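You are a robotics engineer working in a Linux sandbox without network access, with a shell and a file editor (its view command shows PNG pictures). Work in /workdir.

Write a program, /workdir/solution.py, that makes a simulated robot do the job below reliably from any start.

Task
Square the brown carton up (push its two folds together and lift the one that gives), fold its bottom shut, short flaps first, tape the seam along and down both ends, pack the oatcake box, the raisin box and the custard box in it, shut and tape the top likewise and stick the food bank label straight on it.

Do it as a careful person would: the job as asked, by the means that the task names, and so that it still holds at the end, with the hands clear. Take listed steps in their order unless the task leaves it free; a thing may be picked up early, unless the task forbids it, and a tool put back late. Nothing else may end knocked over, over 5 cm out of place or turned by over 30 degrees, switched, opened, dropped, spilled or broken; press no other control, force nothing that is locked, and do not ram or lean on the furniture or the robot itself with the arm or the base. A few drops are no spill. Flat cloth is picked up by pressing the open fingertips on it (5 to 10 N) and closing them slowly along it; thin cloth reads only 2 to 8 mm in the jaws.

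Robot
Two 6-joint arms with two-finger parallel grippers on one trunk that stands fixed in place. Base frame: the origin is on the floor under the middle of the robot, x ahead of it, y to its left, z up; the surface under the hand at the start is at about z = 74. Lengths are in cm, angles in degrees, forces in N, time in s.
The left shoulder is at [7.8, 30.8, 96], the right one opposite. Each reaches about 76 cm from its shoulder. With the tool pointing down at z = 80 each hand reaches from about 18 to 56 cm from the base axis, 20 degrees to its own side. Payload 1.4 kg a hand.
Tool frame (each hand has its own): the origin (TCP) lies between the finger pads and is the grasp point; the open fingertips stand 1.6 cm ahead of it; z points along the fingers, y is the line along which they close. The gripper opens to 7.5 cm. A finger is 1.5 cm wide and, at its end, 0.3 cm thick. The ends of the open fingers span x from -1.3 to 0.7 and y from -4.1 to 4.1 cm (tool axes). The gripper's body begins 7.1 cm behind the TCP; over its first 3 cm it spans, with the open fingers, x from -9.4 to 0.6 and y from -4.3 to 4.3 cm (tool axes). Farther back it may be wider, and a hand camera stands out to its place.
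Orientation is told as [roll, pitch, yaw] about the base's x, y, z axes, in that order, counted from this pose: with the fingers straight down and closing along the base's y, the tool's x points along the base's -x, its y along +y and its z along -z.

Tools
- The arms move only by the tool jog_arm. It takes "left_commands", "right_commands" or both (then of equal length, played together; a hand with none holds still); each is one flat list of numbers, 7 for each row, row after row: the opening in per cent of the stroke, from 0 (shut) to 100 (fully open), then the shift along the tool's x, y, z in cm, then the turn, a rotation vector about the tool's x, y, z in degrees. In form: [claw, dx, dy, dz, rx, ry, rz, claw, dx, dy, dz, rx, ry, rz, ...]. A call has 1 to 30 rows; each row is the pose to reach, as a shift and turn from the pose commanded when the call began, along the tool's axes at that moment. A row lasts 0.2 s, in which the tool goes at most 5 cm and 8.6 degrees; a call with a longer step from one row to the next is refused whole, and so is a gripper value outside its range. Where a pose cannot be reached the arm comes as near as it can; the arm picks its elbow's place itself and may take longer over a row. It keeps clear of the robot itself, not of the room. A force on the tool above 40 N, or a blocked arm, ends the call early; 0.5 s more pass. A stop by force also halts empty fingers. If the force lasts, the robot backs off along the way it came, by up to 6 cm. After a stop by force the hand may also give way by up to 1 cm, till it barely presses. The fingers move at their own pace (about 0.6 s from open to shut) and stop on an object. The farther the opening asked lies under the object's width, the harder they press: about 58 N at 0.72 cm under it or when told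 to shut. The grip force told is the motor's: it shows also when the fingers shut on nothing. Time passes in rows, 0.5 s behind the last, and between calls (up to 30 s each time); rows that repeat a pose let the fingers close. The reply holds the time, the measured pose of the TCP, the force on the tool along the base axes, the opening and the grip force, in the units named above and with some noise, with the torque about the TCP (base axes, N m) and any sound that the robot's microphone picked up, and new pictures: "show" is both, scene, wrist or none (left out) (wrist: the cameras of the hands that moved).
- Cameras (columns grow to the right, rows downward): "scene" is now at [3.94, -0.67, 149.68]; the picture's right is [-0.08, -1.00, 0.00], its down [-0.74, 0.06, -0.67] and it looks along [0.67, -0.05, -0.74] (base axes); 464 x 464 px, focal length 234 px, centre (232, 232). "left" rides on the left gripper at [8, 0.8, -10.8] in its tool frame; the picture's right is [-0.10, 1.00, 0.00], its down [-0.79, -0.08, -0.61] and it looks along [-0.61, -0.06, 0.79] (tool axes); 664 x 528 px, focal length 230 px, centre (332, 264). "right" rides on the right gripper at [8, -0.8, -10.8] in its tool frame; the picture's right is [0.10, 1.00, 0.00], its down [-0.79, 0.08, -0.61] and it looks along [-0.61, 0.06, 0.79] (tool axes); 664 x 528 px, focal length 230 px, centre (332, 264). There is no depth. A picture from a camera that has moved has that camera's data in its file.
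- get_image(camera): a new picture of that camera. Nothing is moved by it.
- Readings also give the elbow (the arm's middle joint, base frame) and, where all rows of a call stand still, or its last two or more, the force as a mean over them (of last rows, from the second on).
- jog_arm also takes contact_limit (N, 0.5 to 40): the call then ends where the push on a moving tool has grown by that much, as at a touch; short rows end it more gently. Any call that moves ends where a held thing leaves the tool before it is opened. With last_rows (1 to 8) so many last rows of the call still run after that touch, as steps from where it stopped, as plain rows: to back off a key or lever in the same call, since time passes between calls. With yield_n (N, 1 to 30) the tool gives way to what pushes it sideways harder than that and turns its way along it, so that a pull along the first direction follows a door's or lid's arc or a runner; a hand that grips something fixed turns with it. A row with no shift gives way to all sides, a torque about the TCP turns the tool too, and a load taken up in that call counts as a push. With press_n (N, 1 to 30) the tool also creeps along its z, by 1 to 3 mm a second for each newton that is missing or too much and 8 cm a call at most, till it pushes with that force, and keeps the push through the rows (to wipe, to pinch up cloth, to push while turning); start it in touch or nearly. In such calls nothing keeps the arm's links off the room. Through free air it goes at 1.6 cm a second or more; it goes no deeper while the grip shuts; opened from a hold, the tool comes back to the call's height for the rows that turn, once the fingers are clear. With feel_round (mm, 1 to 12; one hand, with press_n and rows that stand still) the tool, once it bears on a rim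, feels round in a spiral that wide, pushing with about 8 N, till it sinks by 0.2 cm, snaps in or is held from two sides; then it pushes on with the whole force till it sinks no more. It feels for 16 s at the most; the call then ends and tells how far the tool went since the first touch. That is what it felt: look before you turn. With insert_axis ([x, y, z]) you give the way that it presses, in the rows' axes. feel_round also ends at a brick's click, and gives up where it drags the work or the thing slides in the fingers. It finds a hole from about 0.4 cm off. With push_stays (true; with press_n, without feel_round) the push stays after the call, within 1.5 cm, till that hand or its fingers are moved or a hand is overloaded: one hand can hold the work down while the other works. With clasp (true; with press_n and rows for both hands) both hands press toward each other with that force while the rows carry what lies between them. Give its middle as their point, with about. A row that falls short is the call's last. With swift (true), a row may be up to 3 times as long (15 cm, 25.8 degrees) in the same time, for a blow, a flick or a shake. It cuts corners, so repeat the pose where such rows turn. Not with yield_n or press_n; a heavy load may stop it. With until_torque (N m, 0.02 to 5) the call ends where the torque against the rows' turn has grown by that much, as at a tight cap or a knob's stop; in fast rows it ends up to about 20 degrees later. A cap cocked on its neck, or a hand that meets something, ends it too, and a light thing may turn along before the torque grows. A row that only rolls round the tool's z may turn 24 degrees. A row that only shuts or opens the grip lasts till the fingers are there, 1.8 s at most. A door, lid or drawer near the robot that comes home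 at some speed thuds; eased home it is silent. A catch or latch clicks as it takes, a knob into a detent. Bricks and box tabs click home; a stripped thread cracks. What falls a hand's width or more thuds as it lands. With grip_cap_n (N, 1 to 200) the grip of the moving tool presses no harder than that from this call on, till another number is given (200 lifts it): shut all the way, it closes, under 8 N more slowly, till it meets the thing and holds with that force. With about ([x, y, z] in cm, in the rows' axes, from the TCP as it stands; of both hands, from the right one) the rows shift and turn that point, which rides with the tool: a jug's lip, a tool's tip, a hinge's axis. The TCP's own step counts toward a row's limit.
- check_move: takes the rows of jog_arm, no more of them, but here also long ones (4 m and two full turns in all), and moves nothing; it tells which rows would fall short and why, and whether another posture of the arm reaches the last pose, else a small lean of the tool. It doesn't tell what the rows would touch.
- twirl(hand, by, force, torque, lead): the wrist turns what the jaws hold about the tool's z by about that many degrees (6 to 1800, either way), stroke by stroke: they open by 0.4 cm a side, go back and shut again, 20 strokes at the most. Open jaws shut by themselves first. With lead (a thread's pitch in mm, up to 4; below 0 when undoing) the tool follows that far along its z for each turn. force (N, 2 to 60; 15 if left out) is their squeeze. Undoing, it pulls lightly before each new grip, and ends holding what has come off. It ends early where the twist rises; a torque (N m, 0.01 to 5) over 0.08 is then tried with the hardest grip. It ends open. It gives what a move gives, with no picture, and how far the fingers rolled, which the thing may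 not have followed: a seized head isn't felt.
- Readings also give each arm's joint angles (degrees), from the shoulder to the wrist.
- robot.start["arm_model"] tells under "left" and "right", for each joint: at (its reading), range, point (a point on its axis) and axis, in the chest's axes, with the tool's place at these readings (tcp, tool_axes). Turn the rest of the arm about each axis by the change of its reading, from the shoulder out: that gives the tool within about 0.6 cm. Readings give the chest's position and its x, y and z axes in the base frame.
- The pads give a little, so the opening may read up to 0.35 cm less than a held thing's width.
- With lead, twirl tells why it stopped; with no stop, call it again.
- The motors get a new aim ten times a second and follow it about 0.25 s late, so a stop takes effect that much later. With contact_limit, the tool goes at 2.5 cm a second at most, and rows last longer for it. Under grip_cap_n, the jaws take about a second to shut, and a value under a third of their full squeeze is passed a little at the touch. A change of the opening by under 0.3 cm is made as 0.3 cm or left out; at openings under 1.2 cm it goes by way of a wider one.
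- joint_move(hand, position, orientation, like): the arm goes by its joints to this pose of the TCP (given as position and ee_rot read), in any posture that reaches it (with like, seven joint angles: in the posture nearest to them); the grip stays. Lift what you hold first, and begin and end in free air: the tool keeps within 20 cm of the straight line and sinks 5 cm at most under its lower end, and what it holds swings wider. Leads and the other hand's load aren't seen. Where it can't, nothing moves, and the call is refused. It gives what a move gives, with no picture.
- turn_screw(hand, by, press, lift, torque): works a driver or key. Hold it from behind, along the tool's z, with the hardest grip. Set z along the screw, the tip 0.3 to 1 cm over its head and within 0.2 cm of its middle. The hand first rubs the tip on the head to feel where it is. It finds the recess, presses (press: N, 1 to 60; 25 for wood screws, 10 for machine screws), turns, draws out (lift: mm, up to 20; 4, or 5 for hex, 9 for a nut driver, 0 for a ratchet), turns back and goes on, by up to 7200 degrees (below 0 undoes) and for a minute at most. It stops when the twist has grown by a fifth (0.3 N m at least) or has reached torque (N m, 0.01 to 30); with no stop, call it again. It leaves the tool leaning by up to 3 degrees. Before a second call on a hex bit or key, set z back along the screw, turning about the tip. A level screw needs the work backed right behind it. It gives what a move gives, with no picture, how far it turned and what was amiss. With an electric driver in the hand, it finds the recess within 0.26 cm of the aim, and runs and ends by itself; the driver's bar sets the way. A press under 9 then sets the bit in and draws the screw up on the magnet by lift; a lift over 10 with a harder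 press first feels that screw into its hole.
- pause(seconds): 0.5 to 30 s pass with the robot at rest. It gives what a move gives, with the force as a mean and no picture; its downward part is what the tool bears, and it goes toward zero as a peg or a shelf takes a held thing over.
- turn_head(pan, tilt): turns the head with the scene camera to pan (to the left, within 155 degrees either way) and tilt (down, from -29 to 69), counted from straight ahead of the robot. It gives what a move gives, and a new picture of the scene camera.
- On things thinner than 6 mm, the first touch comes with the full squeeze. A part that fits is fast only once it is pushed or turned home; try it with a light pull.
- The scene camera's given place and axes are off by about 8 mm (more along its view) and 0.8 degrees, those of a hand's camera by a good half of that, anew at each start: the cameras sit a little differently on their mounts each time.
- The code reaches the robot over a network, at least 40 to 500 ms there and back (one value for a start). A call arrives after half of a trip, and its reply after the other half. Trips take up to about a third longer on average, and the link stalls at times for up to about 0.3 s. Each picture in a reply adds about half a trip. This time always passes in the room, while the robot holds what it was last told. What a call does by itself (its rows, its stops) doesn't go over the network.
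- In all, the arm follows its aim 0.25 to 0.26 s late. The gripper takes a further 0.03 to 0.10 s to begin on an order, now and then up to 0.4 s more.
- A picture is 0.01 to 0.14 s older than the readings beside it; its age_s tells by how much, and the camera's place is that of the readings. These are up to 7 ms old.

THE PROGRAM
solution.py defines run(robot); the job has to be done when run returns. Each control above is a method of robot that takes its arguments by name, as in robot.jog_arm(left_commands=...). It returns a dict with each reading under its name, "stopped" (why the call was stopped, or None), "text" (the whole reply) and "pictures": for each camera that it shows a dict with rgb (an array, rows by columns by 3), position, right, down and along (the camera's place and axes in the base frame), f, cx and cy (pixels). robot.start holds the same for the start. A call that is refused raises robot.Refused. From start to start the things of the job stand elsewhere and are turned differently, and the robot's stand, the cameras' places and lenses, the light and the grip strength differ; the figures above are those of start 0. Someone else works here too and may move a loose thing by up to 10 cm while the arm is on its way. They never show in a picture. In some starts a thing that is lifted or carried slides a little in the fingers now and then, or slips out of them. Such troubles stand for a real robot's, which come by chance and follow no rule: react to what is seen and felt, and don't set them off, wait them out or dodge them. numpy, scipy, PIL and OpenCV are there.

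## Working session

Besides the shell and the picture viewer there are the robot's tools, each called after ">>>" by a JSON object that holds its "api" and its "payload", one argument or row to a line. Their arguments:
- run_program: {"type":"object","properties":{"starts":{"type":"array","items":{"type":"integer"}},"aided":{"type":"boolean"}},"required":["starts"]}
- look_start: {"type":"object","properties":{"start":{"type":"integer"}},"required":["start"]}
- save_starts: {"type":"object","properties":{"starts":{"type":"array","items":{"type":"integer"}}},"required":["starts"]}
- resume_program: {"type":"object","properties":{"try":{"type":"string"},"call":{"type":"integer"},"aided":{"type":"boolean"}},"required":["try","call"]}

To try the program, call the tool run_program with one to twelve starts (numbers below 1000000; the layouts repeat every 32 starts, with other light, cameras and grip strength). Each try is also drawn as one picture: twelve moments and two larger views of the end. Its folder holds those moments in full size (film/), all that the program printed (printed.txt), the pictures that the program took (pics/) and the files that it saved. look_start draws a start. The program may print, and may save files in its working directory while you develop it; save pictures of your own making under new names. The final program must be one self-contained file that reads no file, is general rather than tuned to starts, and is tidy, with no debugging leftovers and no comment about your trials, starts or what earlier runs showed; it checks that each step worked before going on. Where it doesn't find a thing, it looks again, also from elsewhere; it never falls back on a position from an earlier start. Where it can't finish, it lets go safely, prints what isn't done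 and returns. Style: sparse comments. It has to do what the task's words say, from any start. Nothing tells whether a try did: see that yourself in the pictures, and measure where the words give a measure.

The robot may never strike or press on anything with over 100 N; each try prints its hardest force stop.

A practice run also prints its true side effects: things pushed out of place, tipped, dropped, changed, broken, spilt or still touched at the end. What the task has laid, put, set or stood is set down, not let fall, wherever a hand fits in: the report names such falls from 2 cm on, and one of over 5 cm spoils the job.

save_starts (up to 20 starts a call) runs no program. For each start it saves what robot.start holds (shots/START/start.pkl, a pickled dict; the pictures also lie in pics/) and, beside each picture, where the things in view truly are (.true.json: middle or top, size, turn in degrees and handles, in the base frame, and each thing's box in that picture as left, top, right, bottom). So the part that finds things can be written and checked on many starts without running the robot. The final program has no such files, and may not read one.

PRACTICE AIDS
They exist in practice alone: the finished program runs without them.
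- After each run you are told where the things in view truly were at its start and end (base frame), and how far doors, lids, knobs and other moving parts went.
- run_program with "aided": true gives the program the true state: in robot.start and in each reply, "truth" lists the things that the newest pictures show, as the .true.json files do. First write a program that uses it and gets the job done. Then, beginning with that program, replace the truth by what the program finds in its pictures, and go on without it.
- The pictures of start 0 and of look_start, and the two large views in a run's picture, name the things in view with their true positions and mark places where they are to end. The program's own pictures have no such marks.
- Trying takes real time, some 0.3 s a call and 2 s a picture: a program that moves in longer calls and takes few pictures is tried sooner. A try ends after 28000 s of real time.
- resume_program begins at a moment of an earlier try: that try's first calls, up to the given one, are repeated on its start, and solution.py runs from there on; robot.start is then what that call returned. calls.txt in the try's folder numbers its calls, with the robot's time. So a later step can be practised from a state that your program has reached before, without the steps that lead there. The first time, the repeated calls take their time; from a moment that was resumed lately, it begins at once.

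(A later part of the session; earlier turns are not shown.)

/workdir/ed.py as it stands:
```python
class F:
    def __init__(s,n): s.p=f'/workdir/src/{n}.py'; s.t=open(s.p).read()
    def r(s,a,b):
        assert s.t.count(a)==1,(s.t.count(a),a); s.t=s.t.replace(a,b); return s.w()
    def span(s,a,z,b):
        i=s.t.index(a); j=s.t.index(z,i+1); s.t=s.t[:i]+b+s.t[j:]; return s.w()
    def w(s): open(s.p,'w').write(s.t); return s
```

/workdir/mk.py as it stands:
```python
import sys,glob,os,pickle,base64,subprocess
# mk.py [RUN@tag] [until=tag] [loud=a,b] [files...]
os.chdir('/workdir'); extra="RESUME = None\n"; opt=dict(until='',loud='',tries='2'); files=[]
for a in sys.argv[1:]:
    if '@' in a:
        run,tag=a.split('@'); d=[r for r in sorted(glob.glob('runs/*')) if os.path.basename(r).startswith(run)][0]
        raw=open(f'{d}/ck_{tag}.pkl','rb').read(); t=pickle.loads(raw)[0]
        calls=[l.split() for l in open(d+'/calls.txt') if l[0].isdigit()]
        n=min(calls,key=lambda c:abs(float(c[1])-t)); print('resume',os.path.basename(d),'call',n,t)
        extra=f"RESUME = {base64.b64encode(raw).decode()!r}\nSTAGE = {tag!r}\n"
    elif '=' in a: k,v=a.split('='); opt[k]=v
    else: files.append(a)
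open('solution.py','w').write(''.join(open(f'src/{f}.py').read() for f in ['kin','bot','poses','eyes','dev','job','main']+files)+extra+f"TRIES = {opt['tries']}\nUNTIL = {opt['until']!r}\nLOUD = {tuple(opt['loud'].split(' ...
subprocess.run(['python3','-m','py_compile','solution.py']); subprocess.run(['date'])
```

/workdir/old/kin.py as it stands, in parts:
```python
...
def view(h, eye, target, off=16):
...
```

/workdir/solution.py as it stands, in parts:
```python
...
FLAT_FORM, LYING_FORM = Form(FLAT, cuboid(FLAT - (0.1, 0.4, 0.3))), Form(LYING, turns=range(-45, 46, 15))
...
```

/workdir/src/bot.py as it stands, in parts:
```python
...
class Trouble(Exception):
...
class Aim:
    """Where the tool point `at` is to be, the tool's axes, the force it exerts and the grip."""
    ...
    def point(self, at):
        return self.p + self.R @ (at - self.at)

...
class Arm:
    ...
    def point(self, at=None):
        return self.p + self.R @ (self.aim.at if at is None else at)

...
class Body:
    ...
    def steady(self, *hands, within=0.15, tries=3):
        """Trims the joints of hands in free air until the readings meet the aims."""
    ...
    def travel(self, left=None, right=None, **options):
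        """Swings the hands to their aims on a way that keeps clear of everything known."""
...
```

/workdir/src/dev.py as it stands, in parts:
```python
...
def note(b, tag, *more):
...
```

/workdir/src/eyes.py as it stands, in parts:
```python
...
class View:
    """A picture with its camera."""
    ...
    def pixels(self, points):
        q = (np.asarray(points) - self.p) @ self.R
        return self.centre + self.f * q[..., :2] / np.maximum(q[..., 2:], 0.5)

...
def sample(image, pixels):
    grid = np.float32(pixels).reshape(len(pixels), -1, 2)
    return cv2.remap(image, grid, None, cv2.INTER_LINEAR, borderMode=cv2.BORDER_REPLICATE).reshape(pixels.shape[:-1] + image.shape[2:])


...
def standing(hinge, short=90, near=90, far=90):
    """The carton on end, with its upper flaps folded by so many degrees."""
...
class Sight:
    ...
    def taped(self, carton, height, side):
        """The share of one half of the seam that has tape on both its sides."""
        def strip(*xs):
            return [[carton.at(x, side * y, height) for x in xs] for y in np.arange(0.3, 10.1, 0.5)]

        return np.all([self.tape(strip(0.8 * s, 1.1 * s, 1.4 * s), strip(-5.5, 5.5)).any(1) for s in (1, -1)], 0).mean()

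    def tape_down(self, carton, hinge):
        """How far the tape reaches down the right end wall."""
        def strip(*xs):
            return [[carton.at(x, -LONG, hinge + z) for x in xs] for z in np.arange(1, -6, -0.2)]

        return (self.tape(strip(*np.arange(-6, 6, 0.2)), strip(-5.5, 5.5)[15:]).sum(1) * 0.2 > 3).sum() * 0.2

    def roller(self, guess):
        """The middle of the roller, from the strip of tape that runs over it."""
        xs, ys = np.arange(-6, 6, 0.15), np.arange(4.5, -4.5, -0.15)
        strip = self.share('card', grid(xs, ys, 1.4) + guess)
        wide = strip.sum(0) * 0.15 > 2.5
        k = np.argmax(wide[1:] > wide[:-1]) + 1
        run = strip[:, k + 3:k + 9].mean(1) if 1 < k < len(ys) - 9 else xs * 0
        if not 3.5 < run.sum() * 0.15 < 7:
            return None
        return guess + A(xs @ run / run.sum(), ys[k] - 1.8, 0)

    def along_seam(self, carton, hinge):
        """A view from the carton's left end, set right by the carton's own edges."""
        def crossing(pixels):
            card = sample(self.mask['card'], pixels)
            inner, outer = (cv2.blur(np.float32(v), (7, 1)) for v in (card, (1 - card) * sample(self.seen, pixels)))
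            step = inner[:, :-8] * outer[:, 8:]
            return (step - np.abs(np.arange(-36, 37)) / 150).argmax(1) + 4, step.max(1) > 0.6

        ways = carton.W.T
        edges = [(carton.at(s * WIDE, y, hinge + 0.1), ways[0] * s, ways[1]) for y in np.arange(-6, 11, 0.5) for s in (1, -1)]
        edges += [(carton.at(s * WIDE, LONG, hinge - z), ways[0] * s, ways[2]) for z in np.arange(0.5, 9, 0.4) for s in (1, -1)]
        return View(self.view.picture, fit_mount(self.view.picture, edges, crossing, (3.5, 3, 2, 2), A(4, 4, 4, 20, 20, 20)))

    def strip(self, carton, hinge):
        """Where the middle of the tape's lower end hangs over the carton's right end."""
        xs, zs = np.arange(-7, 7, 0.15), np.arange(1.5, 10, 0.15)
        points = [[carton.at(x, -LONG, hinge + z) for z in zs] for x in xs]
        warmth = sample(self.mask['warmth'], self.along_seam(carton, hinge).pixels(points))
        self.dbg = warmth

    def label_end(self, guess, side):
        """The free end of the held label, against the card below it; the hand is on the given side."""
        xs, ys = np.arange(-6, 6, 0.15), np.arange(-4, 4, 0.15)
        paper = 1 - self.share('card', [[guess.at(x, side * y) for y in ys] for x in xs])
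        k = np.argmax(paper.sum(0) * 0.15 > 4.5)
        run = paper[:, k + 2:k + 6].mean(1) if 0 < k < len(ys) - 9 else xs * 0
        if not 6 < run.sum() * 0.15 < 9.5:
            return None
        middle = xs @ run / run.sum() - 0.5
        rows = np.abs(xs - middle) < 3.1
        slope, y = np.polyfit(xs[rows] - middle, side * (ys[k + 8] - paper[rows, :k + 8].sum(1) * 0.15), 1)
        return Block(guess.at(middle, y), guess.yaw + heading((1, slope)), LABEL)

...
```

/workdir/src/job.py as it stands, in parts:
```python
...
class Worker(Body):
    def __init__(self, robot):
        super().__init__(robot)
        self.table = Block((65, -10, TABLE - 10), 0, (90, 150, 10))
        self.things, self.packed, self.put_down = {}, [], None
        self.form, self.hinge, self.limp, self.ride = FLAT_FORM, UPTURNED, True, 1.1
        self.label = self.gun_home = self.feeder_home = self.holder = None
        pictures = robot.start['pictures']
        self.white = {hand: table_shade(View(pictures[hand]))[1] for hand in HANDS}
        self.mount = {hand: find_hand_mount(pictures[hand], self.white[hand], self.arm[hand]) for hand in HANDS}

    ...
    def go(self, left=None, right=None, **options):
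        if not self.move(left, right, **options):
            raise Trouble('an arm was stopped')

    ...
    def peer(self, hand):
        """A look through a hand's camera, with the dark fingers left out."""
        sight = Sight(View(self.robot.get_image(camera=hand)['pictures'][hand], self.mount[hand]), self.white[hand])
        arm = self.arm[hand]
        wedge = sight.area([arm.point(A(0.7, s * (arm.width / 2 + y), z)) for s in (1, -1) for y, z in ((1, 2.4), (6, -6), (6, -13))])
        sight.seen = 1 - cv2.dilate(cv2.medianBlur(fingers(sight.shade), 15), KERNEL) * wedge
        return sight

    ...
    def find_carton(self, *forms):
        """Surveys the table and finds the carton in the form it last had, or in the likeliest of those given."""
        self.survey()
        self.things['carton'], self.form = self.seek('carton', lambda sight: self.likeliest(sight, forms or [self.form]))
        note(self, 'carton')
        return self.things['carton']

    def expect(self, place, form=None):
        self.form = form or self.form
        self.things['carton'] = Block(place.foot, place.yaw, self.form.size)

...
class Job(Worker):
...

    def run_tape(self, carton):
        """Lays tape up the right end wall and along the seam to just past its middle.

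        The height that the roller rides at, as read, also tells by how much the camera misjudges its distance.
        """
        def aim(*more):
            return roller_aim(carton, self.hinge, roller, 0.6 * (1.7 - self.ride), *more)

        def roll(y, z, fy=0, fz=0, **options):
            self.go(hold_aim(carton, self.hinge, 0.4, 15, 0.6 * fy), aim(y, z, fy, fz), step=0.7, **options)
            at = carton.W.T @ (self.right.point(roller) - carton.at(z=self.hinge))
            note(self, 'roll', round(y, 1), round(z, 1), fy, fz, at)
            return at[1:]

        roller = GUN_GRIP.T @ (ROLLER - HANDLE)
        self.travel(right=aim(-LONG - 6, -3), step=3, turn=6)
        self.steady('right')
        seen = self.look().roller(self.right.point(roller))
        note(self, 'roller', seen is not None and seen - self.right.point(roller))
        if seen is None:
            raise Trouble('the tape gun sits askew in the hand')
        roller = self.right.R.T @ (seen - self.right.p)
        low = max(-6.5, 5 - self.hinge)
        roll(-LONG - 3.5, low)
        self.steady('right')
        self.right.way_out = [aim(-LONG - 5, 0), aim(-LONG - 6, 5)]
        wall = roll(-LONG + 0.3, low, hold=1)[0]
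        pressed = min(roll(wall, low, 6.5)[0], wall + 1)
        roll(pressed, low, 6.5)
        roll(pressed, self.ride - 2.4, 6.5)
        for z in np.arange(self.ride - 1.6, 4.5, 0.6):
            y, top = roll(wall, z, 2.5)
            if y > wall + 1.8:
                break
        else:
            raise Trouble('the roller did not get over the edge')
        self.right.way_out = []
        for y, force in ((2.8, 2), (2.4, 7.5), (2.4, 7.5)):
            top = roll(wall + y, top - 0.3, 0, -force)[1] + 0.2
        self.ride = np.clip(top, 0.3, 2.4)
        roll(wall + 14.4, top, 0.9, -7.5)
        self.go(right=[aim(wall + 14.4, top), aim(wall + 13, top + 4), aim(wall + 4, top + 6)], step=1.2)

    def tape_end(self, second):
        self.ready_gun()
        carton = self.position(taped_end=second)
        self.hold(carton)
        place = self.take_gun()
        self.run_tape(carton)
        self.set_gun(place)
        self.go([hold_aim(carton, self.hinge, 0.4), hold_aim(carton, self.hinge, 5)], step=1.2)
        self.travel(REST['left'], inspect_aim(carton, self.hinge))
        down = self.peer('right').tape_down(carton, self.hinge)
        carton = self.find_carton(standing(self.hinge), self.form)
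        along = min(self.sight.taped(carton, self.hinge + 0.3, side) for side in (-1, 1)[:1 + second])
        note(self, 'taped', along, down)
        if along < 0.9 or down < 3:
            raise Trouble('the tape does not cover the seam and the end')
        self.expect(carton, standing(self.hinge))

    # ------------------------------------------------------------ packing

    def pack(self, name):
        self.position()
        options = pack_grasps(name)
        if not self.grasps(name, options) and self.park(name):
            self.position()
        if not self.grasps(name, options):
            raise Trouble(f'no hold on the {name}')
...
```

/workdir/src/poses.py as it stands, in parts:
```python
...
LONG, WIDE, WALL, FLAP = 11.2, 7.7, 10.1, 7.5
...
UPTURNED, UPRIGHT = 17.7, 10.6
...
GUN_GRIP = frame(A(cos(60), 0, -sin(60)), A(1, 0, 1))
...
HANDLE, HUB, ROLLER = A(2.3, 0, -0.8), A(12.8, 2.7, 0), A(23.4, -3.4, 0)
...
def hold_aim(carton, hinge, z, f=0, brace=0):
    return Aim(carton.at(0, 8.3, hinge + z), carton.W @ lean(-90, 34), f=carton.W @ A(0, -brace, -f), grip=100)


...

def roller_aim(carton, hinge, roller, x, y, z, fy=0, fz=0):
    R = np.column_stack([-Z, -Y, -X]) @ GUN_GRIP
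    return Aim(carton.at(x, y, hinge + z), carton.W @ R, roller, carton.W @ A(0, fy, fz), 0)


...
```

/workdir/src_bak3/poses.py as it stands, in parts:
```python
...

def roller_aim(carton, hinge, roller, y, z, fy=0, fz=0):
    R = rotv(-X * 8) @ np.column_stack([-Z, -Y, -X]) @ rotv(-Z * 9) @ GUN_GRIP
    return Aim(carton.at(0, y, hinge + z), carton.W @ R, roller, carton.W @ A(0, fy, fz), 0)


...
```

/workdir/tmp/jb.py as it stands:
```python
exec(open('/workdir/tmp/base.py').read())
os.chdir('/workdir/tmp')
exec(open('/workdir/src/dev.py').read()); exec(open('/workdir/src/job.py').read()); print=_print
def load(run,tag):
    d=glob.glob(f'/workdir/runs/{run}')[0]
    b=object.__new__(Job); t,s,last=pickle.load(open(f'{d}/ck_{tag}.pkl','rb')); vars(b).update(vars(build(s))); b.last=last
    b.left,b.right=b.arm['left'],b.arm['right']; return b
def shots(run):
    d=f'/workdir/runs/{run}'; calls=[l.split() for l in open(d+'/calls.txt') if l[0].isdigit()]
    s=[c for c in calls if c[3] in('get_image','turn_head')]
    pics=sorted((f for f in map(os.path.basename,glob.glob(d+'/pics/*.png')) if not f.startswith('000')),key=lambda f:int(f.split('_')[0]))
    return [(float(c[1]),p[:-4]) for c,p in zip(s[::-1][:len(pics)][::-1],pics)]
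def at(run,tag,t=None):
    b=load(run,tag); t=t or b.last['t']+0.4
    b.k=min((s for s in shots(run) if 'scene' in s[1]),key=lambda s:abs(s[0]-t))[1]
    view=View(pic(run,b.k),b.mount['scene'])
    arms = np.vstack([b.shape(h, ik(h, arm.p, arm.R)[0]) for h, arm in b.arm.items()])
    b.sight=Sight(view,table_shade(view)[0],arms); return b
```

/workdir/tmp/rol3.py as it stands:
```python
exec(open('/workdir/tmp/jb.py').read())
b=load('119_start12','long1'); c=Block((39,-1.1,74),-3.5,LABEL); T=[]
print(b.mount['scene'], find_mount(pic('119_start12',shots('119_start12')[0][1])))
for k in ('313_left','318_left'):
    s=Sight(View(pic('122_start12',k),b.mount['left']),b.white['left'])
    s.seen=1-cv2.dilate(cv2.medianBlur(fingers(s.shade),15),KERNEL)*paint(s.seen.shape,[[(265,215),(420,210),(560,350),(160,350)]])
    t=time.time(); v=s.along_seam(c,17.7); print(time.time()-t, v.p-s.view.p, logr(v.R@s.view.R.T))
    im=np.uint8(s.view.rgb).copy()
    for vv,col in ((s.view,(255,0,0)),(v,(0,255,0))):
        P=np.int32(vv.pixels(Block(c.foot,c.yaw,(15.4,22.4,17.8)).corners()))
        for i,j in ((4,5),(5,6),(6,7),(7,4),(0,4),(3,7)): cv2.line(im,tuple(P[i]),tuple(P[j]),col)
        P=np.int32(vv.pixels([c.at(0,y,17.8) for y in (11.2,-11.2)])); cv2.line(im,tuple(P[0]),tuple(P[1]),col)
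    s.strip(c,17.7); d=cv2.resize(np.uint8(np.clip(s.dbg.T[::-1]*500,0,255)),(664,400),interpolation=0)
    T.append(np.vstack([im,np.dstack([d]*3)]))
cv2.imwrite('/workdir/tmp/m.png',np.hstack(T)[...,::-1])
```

View /workdir/tmp/m.png

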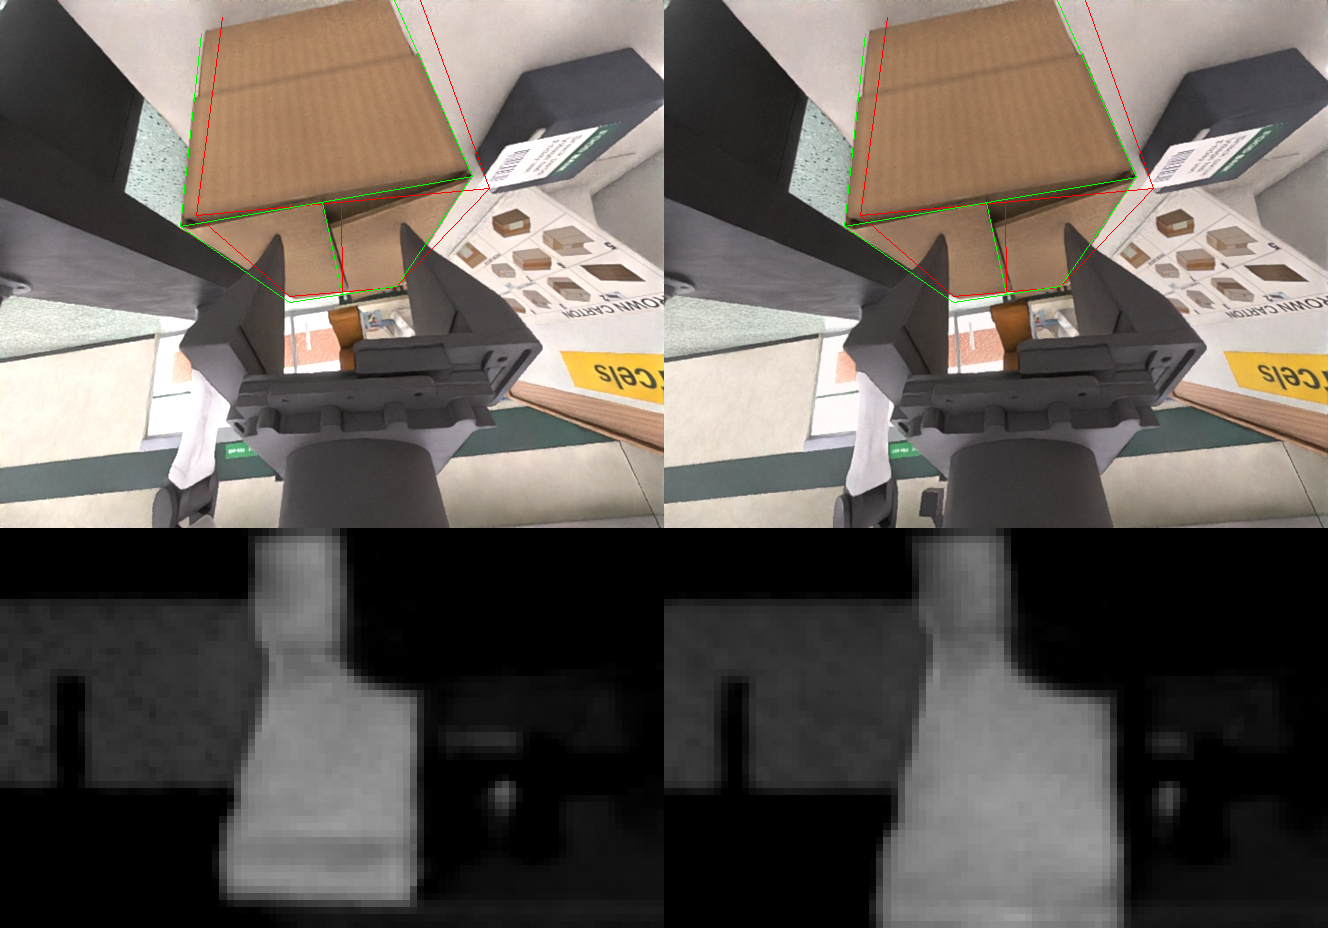

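```bash
cd /workdir && python3 - <<'EOF'
from ed import F
e=F('eyes')
e.span("    def roller(self, guess):","    def along_seam(","")
e.r("""        return View(self.view.picture, fit_mount""","""        edges += [(carton.at(s * x, -LONG, hinge + 0.2), ways[2], ways[0]) for x in np.arange(4, 7.1, 0.3) for s in (1, -1)]
        return View(self.view.picture, fit_mount""")
e.span("    def strip(self, carton, hinge):","    def label_end(self",'''    def roller(self, carton, hinge, y):
        """The middle of the roller as it hangs beyond the carton's right end, from the tape that runs round it."""
        xs, zs = np.arange(-8, 8, 0.15), np.arange(-1, 8, 0.15)
        points = [[carton.at(x, y + 0.7, hinge + z) for z in zs] for x in xs]
        warmth = sample(self.mask['warmth'], self.along_seam(carton, hinge).pixels(points))
        end = np.pad(np.ones((32, 10), np.float32), ((6, 6), (4, 0)))
        score = cv2.matchTemplate(np.float32(warmth), end / end.sum() - (1 - end) / (1 - end).sum(), cv2.TM_CCORR)
        i, k = np.unravel_index(score.argmax(), score.shape)
        self.dbg = score.max()
        return carton.at(xs[i + 21], y, hinge + zs[k + 4] + 1.4) if score.max() > 0.04 else None

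''')
j=F('job')
j.span("    def run_tape(self, carton):","        pressed = min(",'''    def run_tape(self, carton):
        """Lays tape up the right end wall and along the seam to just past its middle."""
        def aim(*more):
            return roller_aim(carton, self.hinge, roller, *more)

        def roll(y, z, fy=0, fz=0, **options):
            self.go(hold_aim(carton, self.hinge, 0.4, 15, 0.6 * fy), aim(y, z, fy, fz), step=0.7, **options)
            at = carton.W.T @ (self.right.point(roller) - carton.at(z=self.hinge))
            note(self, 'roll', round(y, 1), round(z, 1), fy, fz, at)
            return at[1:]

        roller, low, off = GUN_GRIP.T @ (ROLLER - HANDLE), max(-6.5, 5 - self.hinge), -LONG - 5
        self.travel(right=aim(off, 4.7), step=3, turn=6)
        self.steady('right')
        sight = self.peer('left')
        seen = sight.roller(carton, self.hinge, off)
        note(self, 'roller', seen is not None and seen - self.right.point(roller), float(sight.dbg))
        if seen is None:
            raise Trouble('the tape gun sits askew in the hand')
        roller = self.right.R.T @ (seen - self.right.p)
        self.go(right=aim(off + 0.7, low), step=2)
        self.steady('right')
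        self.right.way_out = [aim(off, 0), aim(off - 1, 5)]
        for y in np.arange(off + 3, off + 9, 0.8):
            wall = roll(y, low, hold=1)[0]
            if y - wall > 1.3:
                break
        else:
            raise Trouble('the roller did not meet the wall')
''')
j.r("roll(pressed, self.ride - 2.4, 6.5)","roll(pressed, -1, 6.5)")
j.r("np.arange(self.ride - 1.6, 4.5, 0.6)","np.arange(-0.2, 4.5, 0.6)")
j.r("        self.ride = np.clip(top, 0.3, 2.4)\n","")
j.r("self.form, self.hinge, self.limp, self.ride = FLAT_FORM, UPTURNED, True, 1.1","self.form, self.hinge, self.limp = FLAT_FORM, UPTURNED, True")
j.span("        down = self.peer('right').tape_down","    # ------------------------------------------------------------ packing",'''        down, before = self.peer('right').tape_down(carton, self.hinge), self.form
        carton = self.find_carton(standing(self.hinge), before)
        along = min(self.sight.taped(carton, self.hinge + 0.3, side) for side in (-1, 1)[:1 + second])
        note(self, 'taped', along, down)
        if along < 0.9 or down < 3:
            self.expect(carton, before)
            raise Trouble('the tape does not cover the seam and the end')
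        self.expect(carton, standing(self.hinge))

''')
F('poses').r("def roller_aim(carton, hinge, roller, x, y, z, fy=0, fz=0):","def roller_aim(carton, hinge, roller, y, z, fy=0, fz=0):")
F('poses').r("Aim(carton.at(x, y, hinge + z), carton.W @ R, roller","Aim(carton.at(0, y, hinge + z), carton.W @ R, roller")
EOF
sed -i 's/s.strip(c,17.7); d=.*/print(s.roller(c,17.7,-LONG-6 if k<"314" else -LONG+2)-c.at(0,-LONG-6 if k<"314" else -LONG+2,17.7),s.dbg); continue/; $d' tmp/rol3.py; python3 tmp/rol3.py; python3 mk.py 119_start12@long1 until=tape1 tries=1 loud=roller,roll,taped
```

```text
[ 0.1  0.2 -0.6 -0.5  0.1 -0.5] [ 0.   0.2 -0.6 -0.5  0.1 -0.5]
0.048749446868896484 [ 1.4 -0.2  0.1] [ 0.6 -0.5 -1.6]
[ 0.2 -0.   2.8] 0.21433714
0.05372118949890137 [ 1.3 -0.3  0.2] [ 0.7 -0.3 -1. ]
[ 0.8 -0.1  3.4] 0.21845391
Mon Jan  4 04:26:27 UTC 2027
resume 119_start12 call ['237', '429.4', 's', 'jog_arm'] 429.4
```

>>> {"api": "resume_program", "payload": {
  "try": "119_start12",
  "call": 237,
  "aided": true
}}

```text
start 12: the program ran to its end; ended at 527 s after 62 calls; force stops 0; side effects: none; picture: runs/124_start12/film.png
truly, at the start (base frame, cm): brown carton middle [42.0, -17.5, 74.2], turned -90.0 degrees; oatcake box middle [30.9, 6.3, 76.0], turned -97.0 degrees; brown carton inside top [37.5, -17.5, 81.8], turned -90.0 degrees; raisin box middle [39.3, 7.3, 75.8], turned -88.0 degrees; custard box middle [48.8, 7.8, 76.1], turned -112.0 degrees; food bank label middle [64.0, -5.0, 81.5], turned -90.0 degrees; brown carton left bottom flap middle [33.5, -14.0, 74.8], turned to 0.0 degrees (shut 90.0, open 0.0); brown carton front bottom flap middle [33.1, -17.5, 74.2], turned to 0.0 degrees (shut 90.0, open 0.0); brown carton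 left wall middle [42.0, -14.0, 74.8], turned to 2.0 degrees (shut 90.0, open 0.0); brown carton back bottom flap middle [33.1, -32.5, 75.1], turned to 0.0 degrees (shut 90.0, open 0.0); brown carton back wall middle [42.0, -32.5, 75.1], turned to 178.0 degrees (shut 90.0, open 0.0); brown carton left top flap middle [50.5, -14.0, 74.8], turned to 0.0 degrees (shut 90.0, open 0.0); brown carton front top flap middle [50.9, -17.5, 74.2], turned to 0.0 degrees (shut 90.0, open 0.0); brown carton back top flap middle [50.9, -32.5, 75.1], turned to 0.0 degrees (shut 90.0, open 0.0); label feeder middle [66.6, -5.0, 77.7], turned -90.0 degrees; red tape gun middle [48.4, -54.6, 76.9], turned 10.0 degrees
truly, at the end (base frame, cm): brown carton middle [31.7, 0.2, 86.6], turned -92.0 degrees; food bank label middle [64.0, -5.0, 81.5], turned -90.0 degrees; brown carton left bottom flap middle [39.4, 7.0, 90.8], turned to 97.1 degrees (shut 90.0, open 0.0); brown carton front bottom flap middle [34.7, 0.1, 94.0], turned to 53.4 degrees (shut 90.0, open 0.0); brown carton left wall middle [39.7, 10.8, 86.6], turned to 87.4 degrees (shut 90.0, open 0.0); brown carton back bottom flap middle [44.0, -0.9, 94.0], turned to 53.4 degrees (shut 90.0, open 0.0); brown carton back wall middle [47.0, -1.0, 86.6], turned to 92.6 degrees (shut 90.0, open 0.0); brown carton left top flap middle [39.7, 10.8, 78.1], turned to -0.0 degrees (shut 90.0, open 0.0); brown carton front top flap middle [31.7, 0.2, 77.8], turned to -0.1 degrees (shut 90.0, open 0.0); red tape gun middle [54.1, -48.6, 78.9], turned 81.0 degrees; label feeder middle [66.6, -5.0, 77.7], turned -90.0 degrees
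truly, parts that move: brown carton left bottom flap turns from 90 (shut) to 0 (open) degrees: 0 at the start, 0 to 97.2 on the way, 97.1 at the end; brown carton front bottom flap turns from 90 (shut) to 0 (open) degrees: 0 at the start, 0 to 90.5 on the way, 53.4 at the end; brown carton left wall turns from 90 (shut) to 0 (open) degrees: 2 at the start, 2 to 87.5 on the way, 87.4 at the end; brown carton back bottom flap turns from 90 (shut) to 0 (open) degrees: 0 at the start, 0 to 80.4 on the way, 53.4 at the end; brown carton back wall turns from 90 (shut) to 0 (open) degrees: 178 at the start, 92.5 to 178 on the way, 92.6 at the end; brown carton left top flap turns from 90 (shut) to 0 (open) degrees: 0 at the start, 0 to 0 on the way, -0 at the end; brown carton front top flap turns from 90 (shut) to 0 (open) degrees: 0 at the start, -0.6 to 2.1 on the way, -0.1 at the end; brown carton back top flap turns from 90 (shut) to 0 (open) degrees: 0 at the start, 0 to 4.2 on the way, 4.2 at the end
9.0, 10.2]] [38.9 -1. ] Le[0.3 0.2 0.2] Re[0. -1.3 -0.1] bbf=79 lbf=97 lw=87 rbf=97
[roll t493] -10.50 -6.50 6.50 0 [0.4 -9.7 -6.4] true [38.1 -13.5 -7.3] 88 walls [[39.0, 10.2]] [38.9 -1. ] Le[0.3 -0.  0.3] Re[0.4 0.8 0.1] bbf=79 lbf=97 lw=88 rbf=97
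[roll t494] -9.70 -6.50 6.50 0 [0.3 -9.4 -6.4] true [37.9 -13.5 -7.4] 89 walls [[39.0, 10.2]] [38.9 -1. ] Le[0.3 -0.  0.3] Re[0.3 0.2 0.1] bbf=79 lbf=97 lw=88 rbf=97
[roll t496] -9.70 -1 6.50 0 [0.2 -9.5 -1.1] true [38. -13.5 -2. ] 89 walls [[39.0, 10.2]] [38.9 -1. ] Le[0.3 -0.  0.3] Re[0.2 0.2 -0.1] bbf=79 lbf=97 lw=88 rbf=97
[roll t497] -10.50 -0.20 2.50 0 [0.5 -9.9 0.1] true [38.3 -13.4 -0.8] 89 walls [[39.0, 10.2]] [38.9 -1. ] Le[0.3 0.1 0.2] Re[0.5 0.6 0.3] bbf=79 lbf=97 lw=88 rbf=97
[roll t498] -10.50 0.40 2.50 0 [0.6 -10.  0.8] true [38.3 -13.5 -0. ] 89 walls [[39.0, 10.2]] [38.9 -1. ] Le[0.3 0.1 0.2] Re[0.6 0.6 0.4] bbf=79 lbf=97 lw=88 rbf=97
[roll t499] -10.50 1.00 2.50 0 [0.9 -9.5 1.7] true [38.7 -12.9  0.8] 90 walls [[39.0, 10.2]] [38.9 -0.9] Le[0.3 0.1 0.2] Re[0.9 1. 0.7] bbf=79 lbf=97 lw=88 rbf=97
[roll t500] -10.50 1.60 2.50 0 [0.6 -9.6 1.9] true [38.4 -13.1  1. ] 89 walls [[39.0, 10.2]] [38.9 -1. ] Le[0.3 0.1 0.2] Re[0.6 0.9 0.3] bbf=79 lbf=97 lw=88 rbf=97
[roll t500] -10.50 2.20 2.50 0 [0.6 -9.5 2.8] true [38.6 -12.9  1.9] 89 walls [[39.0, 10.2]] [38.9 -1. ] Le[0.3 0.1 0.2] Re[0.6 1. 0.6] bbf=79 lbf=97 lw=88 rbf=97
[roll t501] -10.50 2.80 2.50 0 [0.7 -7.4 4. ] true [38.8 -10.5  3. ] 90 walls [[39.0, 10.2]] [38.9 -1. ] Le[0.3 0.1 0.2] Re[0.8 3.1 1.2] bbf=79 lbf=97 lw=88 rbf=97
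[roll t503] -7.70 3.70 0 -2 [-0.2 -7.4 3.5] true [38. -10.7  2.8] 88 walls [[39.0, 10.2]] [38.9 -0.9] Le[0.3 0.2 0.2] Re[-0.2 0.3 -0.1] bbf=79 lbf=97 lw=88 rbf=97
[roll t504] -8.10 3.40 0 -7.50 [-2.7 -10.3  0.9] true [35.5 -13.2  0.6] 83 walls [[38.9, 10.2]] [38.8 -0.9] Le[0.2 0.2 0.2] Re[-2.8 -2.1 -2.5] bbf=80 ftf=2 lbf=97 lw=88 rbf=97
[roll t506] -8.10 0.80 0 -7.50 [-4.1 -11.2 -2.8] true [34.2 -14.  -3.2] 81 walls [[38.9, 10.2]] [38.8 -0.9] Le[0.2 0.2 0.2] Re[-4.2 -2.9 -3.6] bbf=80 ftf=2 lbf=97 lw=88 rbf=97
[roll t510] 3.90 -2.60 0.90 -7.50 [-3.6 -10.3 -5. ] true [34.8 -14.4 -4.5] 83 walls [[38.9, 10.2]] [38.8 -0.9] Le[0.3 0.2 0.2] Re[-4.1 -14.  -2.5] bbf=80 ftf=2 lbf=97 lw=88 rbf=97
  ! t519 heard: thud
  ! t519 stopped in row 21 (right hand): the held thing left the tool; the commanded pose is now the measured one
tape_end: an arm was stopped on its way
TROUBLE tape1 an arm was stopped on its way 523.6
END tape1 523.6
```

```bash
cd /workdir && grep -n "roller\|heard" runs/124_start12/full.txt | cut -c1-200; python3 - <<'EOF'
from ed import F
F('eyes').r("zs[k + 4] + 1.4)","zs[k + 4] + 0.7)")
j=F('job')
j.r("aim(off, 4.7)","aim(off, 4.2)")
j.span("""        self.right.way_out = []
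        for y, force in""","        roll(wall + 14.4, top, 0.9",'''        top = min(top, 1.6)
        roll(wall + 2.8, top - 0.3, 0, -2)
        for y in (2.6, 2.4):
            top = roll(wall + y, top - 0.3, 0, -7.5)[1] + 0.2
        if top < -0.7:
            raise Trouble('the roller slipped off the edge')
        self.right.way_out = []
''')
EOF
python3 mk.py 119_start12@long1 until=tape2 tries=1 loud=roller,taped
```

```text
11:[roller t479] [0. 0. -1.] 0.22 true [37.5 -18.1  3.2] 87 walls [] [38.9 -1. ] Le[0.3 0.2 0.2] Re[-0.1 -0.  0.2] bbf=79 lbf=97 rbf=97
20:  ! t496 heard: rip
31:  ! t510 heard: snap
33:  ! t519 heard: thud
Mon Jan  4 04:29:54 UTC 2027
resume 119_start12 call ['237', '429.4', 's', 'jog_arm'] 429.4
```

>>> {"api": "resume_program", "payload": {
  "try": "119_start12",
  "call": 237,
  "aided": true
}}

```text
start 12: the program ran to its end; ended at 702 s after 154 calls; force stops 0; side effects: none; picture: runs/125_start12/film.png
truly, at the start (base frame, cm): brown carton middle [42.0, -17.5, 74.2], turned -90.0 degrees; oatcake box middle [30.9, 6.3, 76.0], turned -97.0 degrees; brown carton inside top [37.5, -17.5, 81.8], turned -90.0 degrees; raisin box middle [39.3, 7.3, 75.8], turned -88.0 degrees; custard box middle [48.8, 7.8, 76.1], turned -112.0 degrees; food bank label middle [64.0, -5.0, 81.5], turned -90.0 degrees; brown carton left bottom flap middle [33.5, -14.0, 74.8], turned to 0.0 degrees (shut 90.0, open 0.0); brown carton front bottom flap middle [33.1, -17.5, 74.2], turned to 0.0 degrees (shut 90.0, open 0.0); brown carton left wall middle [42.0, -14.0, 74.8], turned to 2.0 degrees (shut 90.0, open 0.0); brown carton back bottom flap middle [33.1, -32.5, 75.1], turned to 0.0 degrees (shut 90.0, open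 0.0); brown carton back wall middle [42.0, -32.5, 75.1], turned to 178.0 degrees (shut 90.0, open 0.0); brown carton left top flap middle [50.5, -14.0, 74.8], turned to 0.0 degrees (shut 90.0, open 0.0); brown carton front top flap middle [50.9, -17.5, 74.2], turned to 0.0 degrees (shut 90.0, open 0.0); brown carton back top flap middle [50.9, -32.5, 75.1], turned to 0.0 degrees (shut 90.0, open 0.0); label feeder middle [66.6, -5.0, 77.7], turned -90.0 degrees; red tape gun middle [48.4, -54.6, 76.9], turned 10.0 degrees
truly, at the end (base frame, cm): brown carton middle [46.4, 0.1, 86.6], turned 99.0 degrees; brown carton inside top [38.8, -1.2, 91.1], turned 99.0 degrees; food bank label middle [64.0, -5.0, 81.5], turned -90.0 degrees; red tape gun middle [47.2, -55.2, 76.9], turned 26.0 degrees; brown carton right wall middle [37.0, 10.2, 86.6], turned to 87.5 degrees (shut 90.0, open 0.0)
truly, parts that move: brown carton left bottom flap turns from 90 (shut) to 0 (open) degrees: 0 at the start, 0 to 97 on the way, 96.8 at the end; brown carton front bottom flap turns from 90 (shut) to 0 (open) degrees: 0 at the start, 0 to 90.5 on the way, 90.4 at the end; brown carton left wall turns from 90 (shut) to 0 (open) degrees: 2 at the start, 2 to 87.5 on the way, 87.5 at the end; brown carton back bottom flap turns from 90 (shut) to 0 (open) degrees: 0 at the start, 0 to 90.5 on the way, 90.5 at the end; brown carton back wall turns from 90 (shut) to 0 (open) degrees: 178 at the start, 92.5 to 178 on the way, 92.5 at the end; brown carton left top flap turns from 90 (shut) to 0 (open) degrees: 0 at the start, 0 to 0 on the way, -0 at the end; brown carton front top flap turns from 90 (shut) to 0 (open) degrees: 0 at the start, -2.6 to 2 on the way, -0.9 at the end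; brown carton back top flap turns from 90 (shut) to 0 (open) degrees: 0 at the start, 0 to 9.3 on the way, 4.1 at the end
[roller t478] [-0.2 -0. -1.8] 0.22 true [37.5 -18.3  2.4] 88 walls [] [39.1 -1. ] Le[0.6 0.4 0.2] Re[0. 0.1 0. ] bbf=80 lbf=97 rbf=97
  ! t524 right hand out of reach, approached as far as the arm can: row 1 (row 1: the arm can't take that pose from this posture; short by 0.0 cm and 3.0 degrees)
[taped t541] 1.00 6.00 rbf=97
[roller t638] [0.4 0.1 -1.6] 0.22 true [40.4 -18.2  2.5] 87 walls [[37.1, 9.9], [39.5, -12.4]] [38.3 -1.2] Le[-0.4 0.1 0.1] Re[-0.1 -0.1 -0. ] btf=6 ftf=-2 lbf=97 lw=88 rbf=97
  ! t680 right hand out of reach, approached as far as the arm can: row 1 (row 1: the arm can't take that pose from this posture; short by 0.0 cm and 3.0 degrees)
[taped t698] 1.00 5.80 lbf=97 lw=88
END tape2 698.2
```

```bash
cd /workdir && grep "roll \|heard" runs/125_start12/full.txt | sed 's/walls.*\] \[/[/; s/Le\[[^]]*\]//' | cut -c1-130
```

```text
[roll t484] -13.20 -6.50 0 0 [0.2 -12.9 -6.2] true [38. -15.5 -6.2] 88 [39. -1.]  Re[0.2 0.3 0.3] bbf=80 lbf=97 lw=87 rbf=97
[roll t485] -12.40 -6.50 0 0 [0.1 -12.1 -6.3] true [38. -14.7 -6.3] 88 [39. -1.]  Re[0.1 0.3 0.2] bbf=80 lbf=97 lw=87 rbf=97
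[roll t486] -11.60 -6.50 0 0 [0.1 -11.3 -6.3] true [38. -14.  -6.3] 88 [39. -1.]  Re[0.1 0.3 0.2] bbf=80 lbf=97 lw=87 rbf=97
[roll t488] -10.80 -6.50 0 0 [0.2 -10.7 -6.3] true [38.2 -13.7 -6.3] 88 [39. -1.]  Re[0.2 0.1 0.2] bbf=80 lbf=97 lw=87 rbf=97
[roll t489] -10.00 -6.50 0 0 [0.2 -10.7 -6.4] true [38.2 -13.5 -6.4] 88 [39. -1.]  Re[0.1 -0.7 0.1] bbf=80 lbf=97 lw=87 rbf=97
[roll t490] -9.20 -6.50 0 0 [0. -10.6 -6.6] true [38. -13.5 -6.5] 88 [39. -1.]  Re[0. -1.4 -0.1] bbf=80 lbf=97 lw=87 rbf=97
[roll t491] -10.60 -6.50 6.50 0 [0.2 -9.7 -6.2] true [38.1 -13.7 -6.6] 88 [39. -1.]  Re[0.3 0.8 0.3] bbf=80 lbf=97 lw=87 rbf=97
[roll t492] -9.70 -6.50 6.50 0 [0.1 -9.5 -6.3] true [37.9 -13.5 -6.6] 89 [39. -1.]  Re[0.1 0.3 0.2] bbf=80 lbf=97 lw=87 rbf=97
  ! t495 heard: rip
[roll t495] -9.70 -1 6.50 0 [0. -9.6 -1. ] true [38. -13.4 -1.2] 88 [39.1 -1. ]  Re[0.  0.2 -0. ] bbf=80 lbf=97 lw=88 rbf=97
[roll t496] -10.60 -0.20 2.50 0 [0.5 -10.  0.1] true [38.5 -13.6 -0.1] 89 [39.1 -1. ]  Re[0.6 0.6 0.3] bbf=80 lbf=97 lw=88 rbf=97
[roll t497] -10.60 0.40 2.50 0 [0.7 -9.6 1.1] true [38.9 -13.2  1. ] 90 [39.1 -1. ]  Re[0.8 0.9 0.7] bbf=80 lbf=97 lw=88 rbf=97
[roll t498] -10.60 1.00 2.50 0 [0.6 -9.6 1.6] true [38.5 -13.2  1.5] 89 [39.1 -1. ]  Re[0.7 0.9 0.6] bbf=80 lbf=97 lw=88 rbf=97
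[roll t498] -10.60 1.60 2.50 0 [0.8 -9.4 2.5] true [38.8 -12.8  2.4] 90 [39. -1.]  Re[0.8 1.2 0.9] bbf=80 lbf=97 lw=88 rbf=97
[roll t499] -10.60 2.20 2.50 0 [0.8 -7.1 3.6] true [39.1 -10.3  3.3] 90 [39. -1.]  Re[0.9 3.5 1.4] bbf=80 lbf=97 lw=88 rbf=97
[roll t501] -7.80 1.30 0 -2 [0.4 -6.4 2.1] true [38.9 -9.3 2. ] 90 [39. -1.]  Re[0.4 1.4 0.8] bbf=85 lbf=97 lw=88 rbf=97
  ! t502 heard: rip
[roll t502] -8.00 1.30 0 -7.50 [-0.3 -7.5 1.3] true [38.1 -10.1  1.5] 88 [39. -1.]  Re[-0.3 0.5 -0. ] lbf=97 lw=88 rbf=97
[roll t503] -8.20 1.20 0 -7.50 [-0.2 -7.5 1.3] true [38.2 -10.2  1.5] 88 [39. -1.]  Re[-0.2 0.7 0.1] lbf=97 lw=88 rbf=97
  ! t507 heard: rip, rip, rip
[roll t507] 3.80 1.50 0.90 -7.50 [-0.1 4.  1.3] true [39.3 0.5 1.4] 89 [39. -1.]  Re[-0.1 0.2 -0.2] lbf=97 lw=88 rbf=97
  ! t511 heard: snap
[roll t642] -13.20 -6.50 0 0 [-0.1 -13.  -6.5] true [40. -15.5 -6.6] 88 [38.3 -1.2]  Re[-0.1 0.2 -0. ] btf=6 ftf=-2 lbf=97 rbf=97
[roll t643] -12.40 -6.50 0 0 [-0. -12.2 -6.5] true [39.9 -14.7 -6.6] 88 [38.3 -1.2]  Re[-0.  0.2 -0. ] btf=6 ftf=-2 lbf=97 rbf=97
[roll t644] -11.60 -6.50 0 0 [0. -11.4 -6.5] true [39.9 -13.9 -6.6] 88 [38.3 -1.2]  Re[-0.  0.2 -0. ] btf=6 ftf=-2 lbf=97 rbf=97
[roll t646] -10.80 -6.50 0 0 [0. -11.1 -6.5] true [39.9 -13.8 -6.6] 88 [38.3 -1.2]  Re[0.1 -0.3 -0. ] btf=6 ftf=-2 lbf=97 rbf=97
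[roll t647] -10.00 -6.50 0 0 [-0. -11.  -6.6] true [39.8 -13.7 -6.7] 88 [38.3 -1.2]  Re[0.1 -1. -0.1] btf=6 ftf=-2 lbf=97 rbf=97
[roll t648] -9.20 -6.50 0 0 [0.1 -10.9 -6.8] true [39.9 -13.7 -6.8] 88 [38.3 -1.2]  Re[0.3 -1.7 -0.3] btf=6 ftf=-2 lbf=97 rbf=97
[roll t649] -10.90 -6.50 6.50 0 [0.2 -10.2 -6.4] true [40. -13.7 -6.8] 88 [38.3 -1.2]  Re[0.1 0.8 0.1] btf=6 ftf=-2 lbf=97 rbf=97
[roll t650] -10.20 -6.50 6.50 0 [0.2 -10.  -6.5] true [40. -13.6 -6.8] 88 [38.3 -1.2]  Re[0.1 0.2 -0. ] btf=6 ftf=-2 lbf=97 rbf=97
  ! t652 heard: rip
[roll t652] -10.20 -1 6.50 0 [0.5 -9.6 -0.8] true [40.3 -13.4 -1.2] 88 [38.5 -0.9]  Re[0.4 0.6 0.2] btf=8 ftf=-2 lbf=97 rbf=97
[roll t654] -10.90 -0.20 2.50 0 [0.8 -10.  0.4] true [40.7 -13.1  0.1] 89 [38.5 -0.9]  Re[0.7 1. 0.6] btf=8 ftf=-2 lbf=97 rbf=97
[roll t654] -10.90 0.40 2.50 0 [1.4 -9.1 1.6] true [41.3 -12.2  1.3] 90 [38.5 -0.9]  Re[1.2 1.9 1.2] btf=8 ftf=-2 lbf=97 rbf=97
  ! t655 heard: rip
[roll t655] -10.90 1.00 2.50 0 [1.4 -7.6 2.5] true [41.2 -10.5  2.2] 91 [38.5 -0.9]  Re[1.1 3.4 1.5] btf=8 ftf=-2 lbf=97 rbf=97
  ! t657 heard: rip
[roll t657] -8.10 1.30 0 -2 [0.1 -7.5 1.5] true [39.9 -10.3  1.4] 88 [38.5 -0.9]  Re[0. 0.6 0.2] btf=9 ftf=-2 lbf=97 rbf=97
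[roll t658] -8.30 1.30 0 -7.50 [-0.1 -7.9 1.3] true [39.8 -10.6  1.4] 89 [38.4 -0.9]  Re[-0.2 0.4 0. ] btf=9 ftf=-2 lbf=97 rbf=97
[roll t659] -8.50 1.20 0 -7.50 [-0.1 -7.9 1.3] true [39.8 -10.6  1.4] 89 [38.4 -0.9]  Re[-0.2 0.6 0.1] btf=9 ftf=-2 lbf=97 rbf=97
  ! t663 heard: rip, rip, rip
[roll t663] 3.50 1.50 0.90 -7.50 [-0.3 3.9 1.4] true [39.1 0.4 1.4] 89 [38.4 -0.9]  Re[-0.3 0.4 -0.1] btf=9 ftf=-3 lbf=97 rbf=97
  ! t667 heard: snap
```

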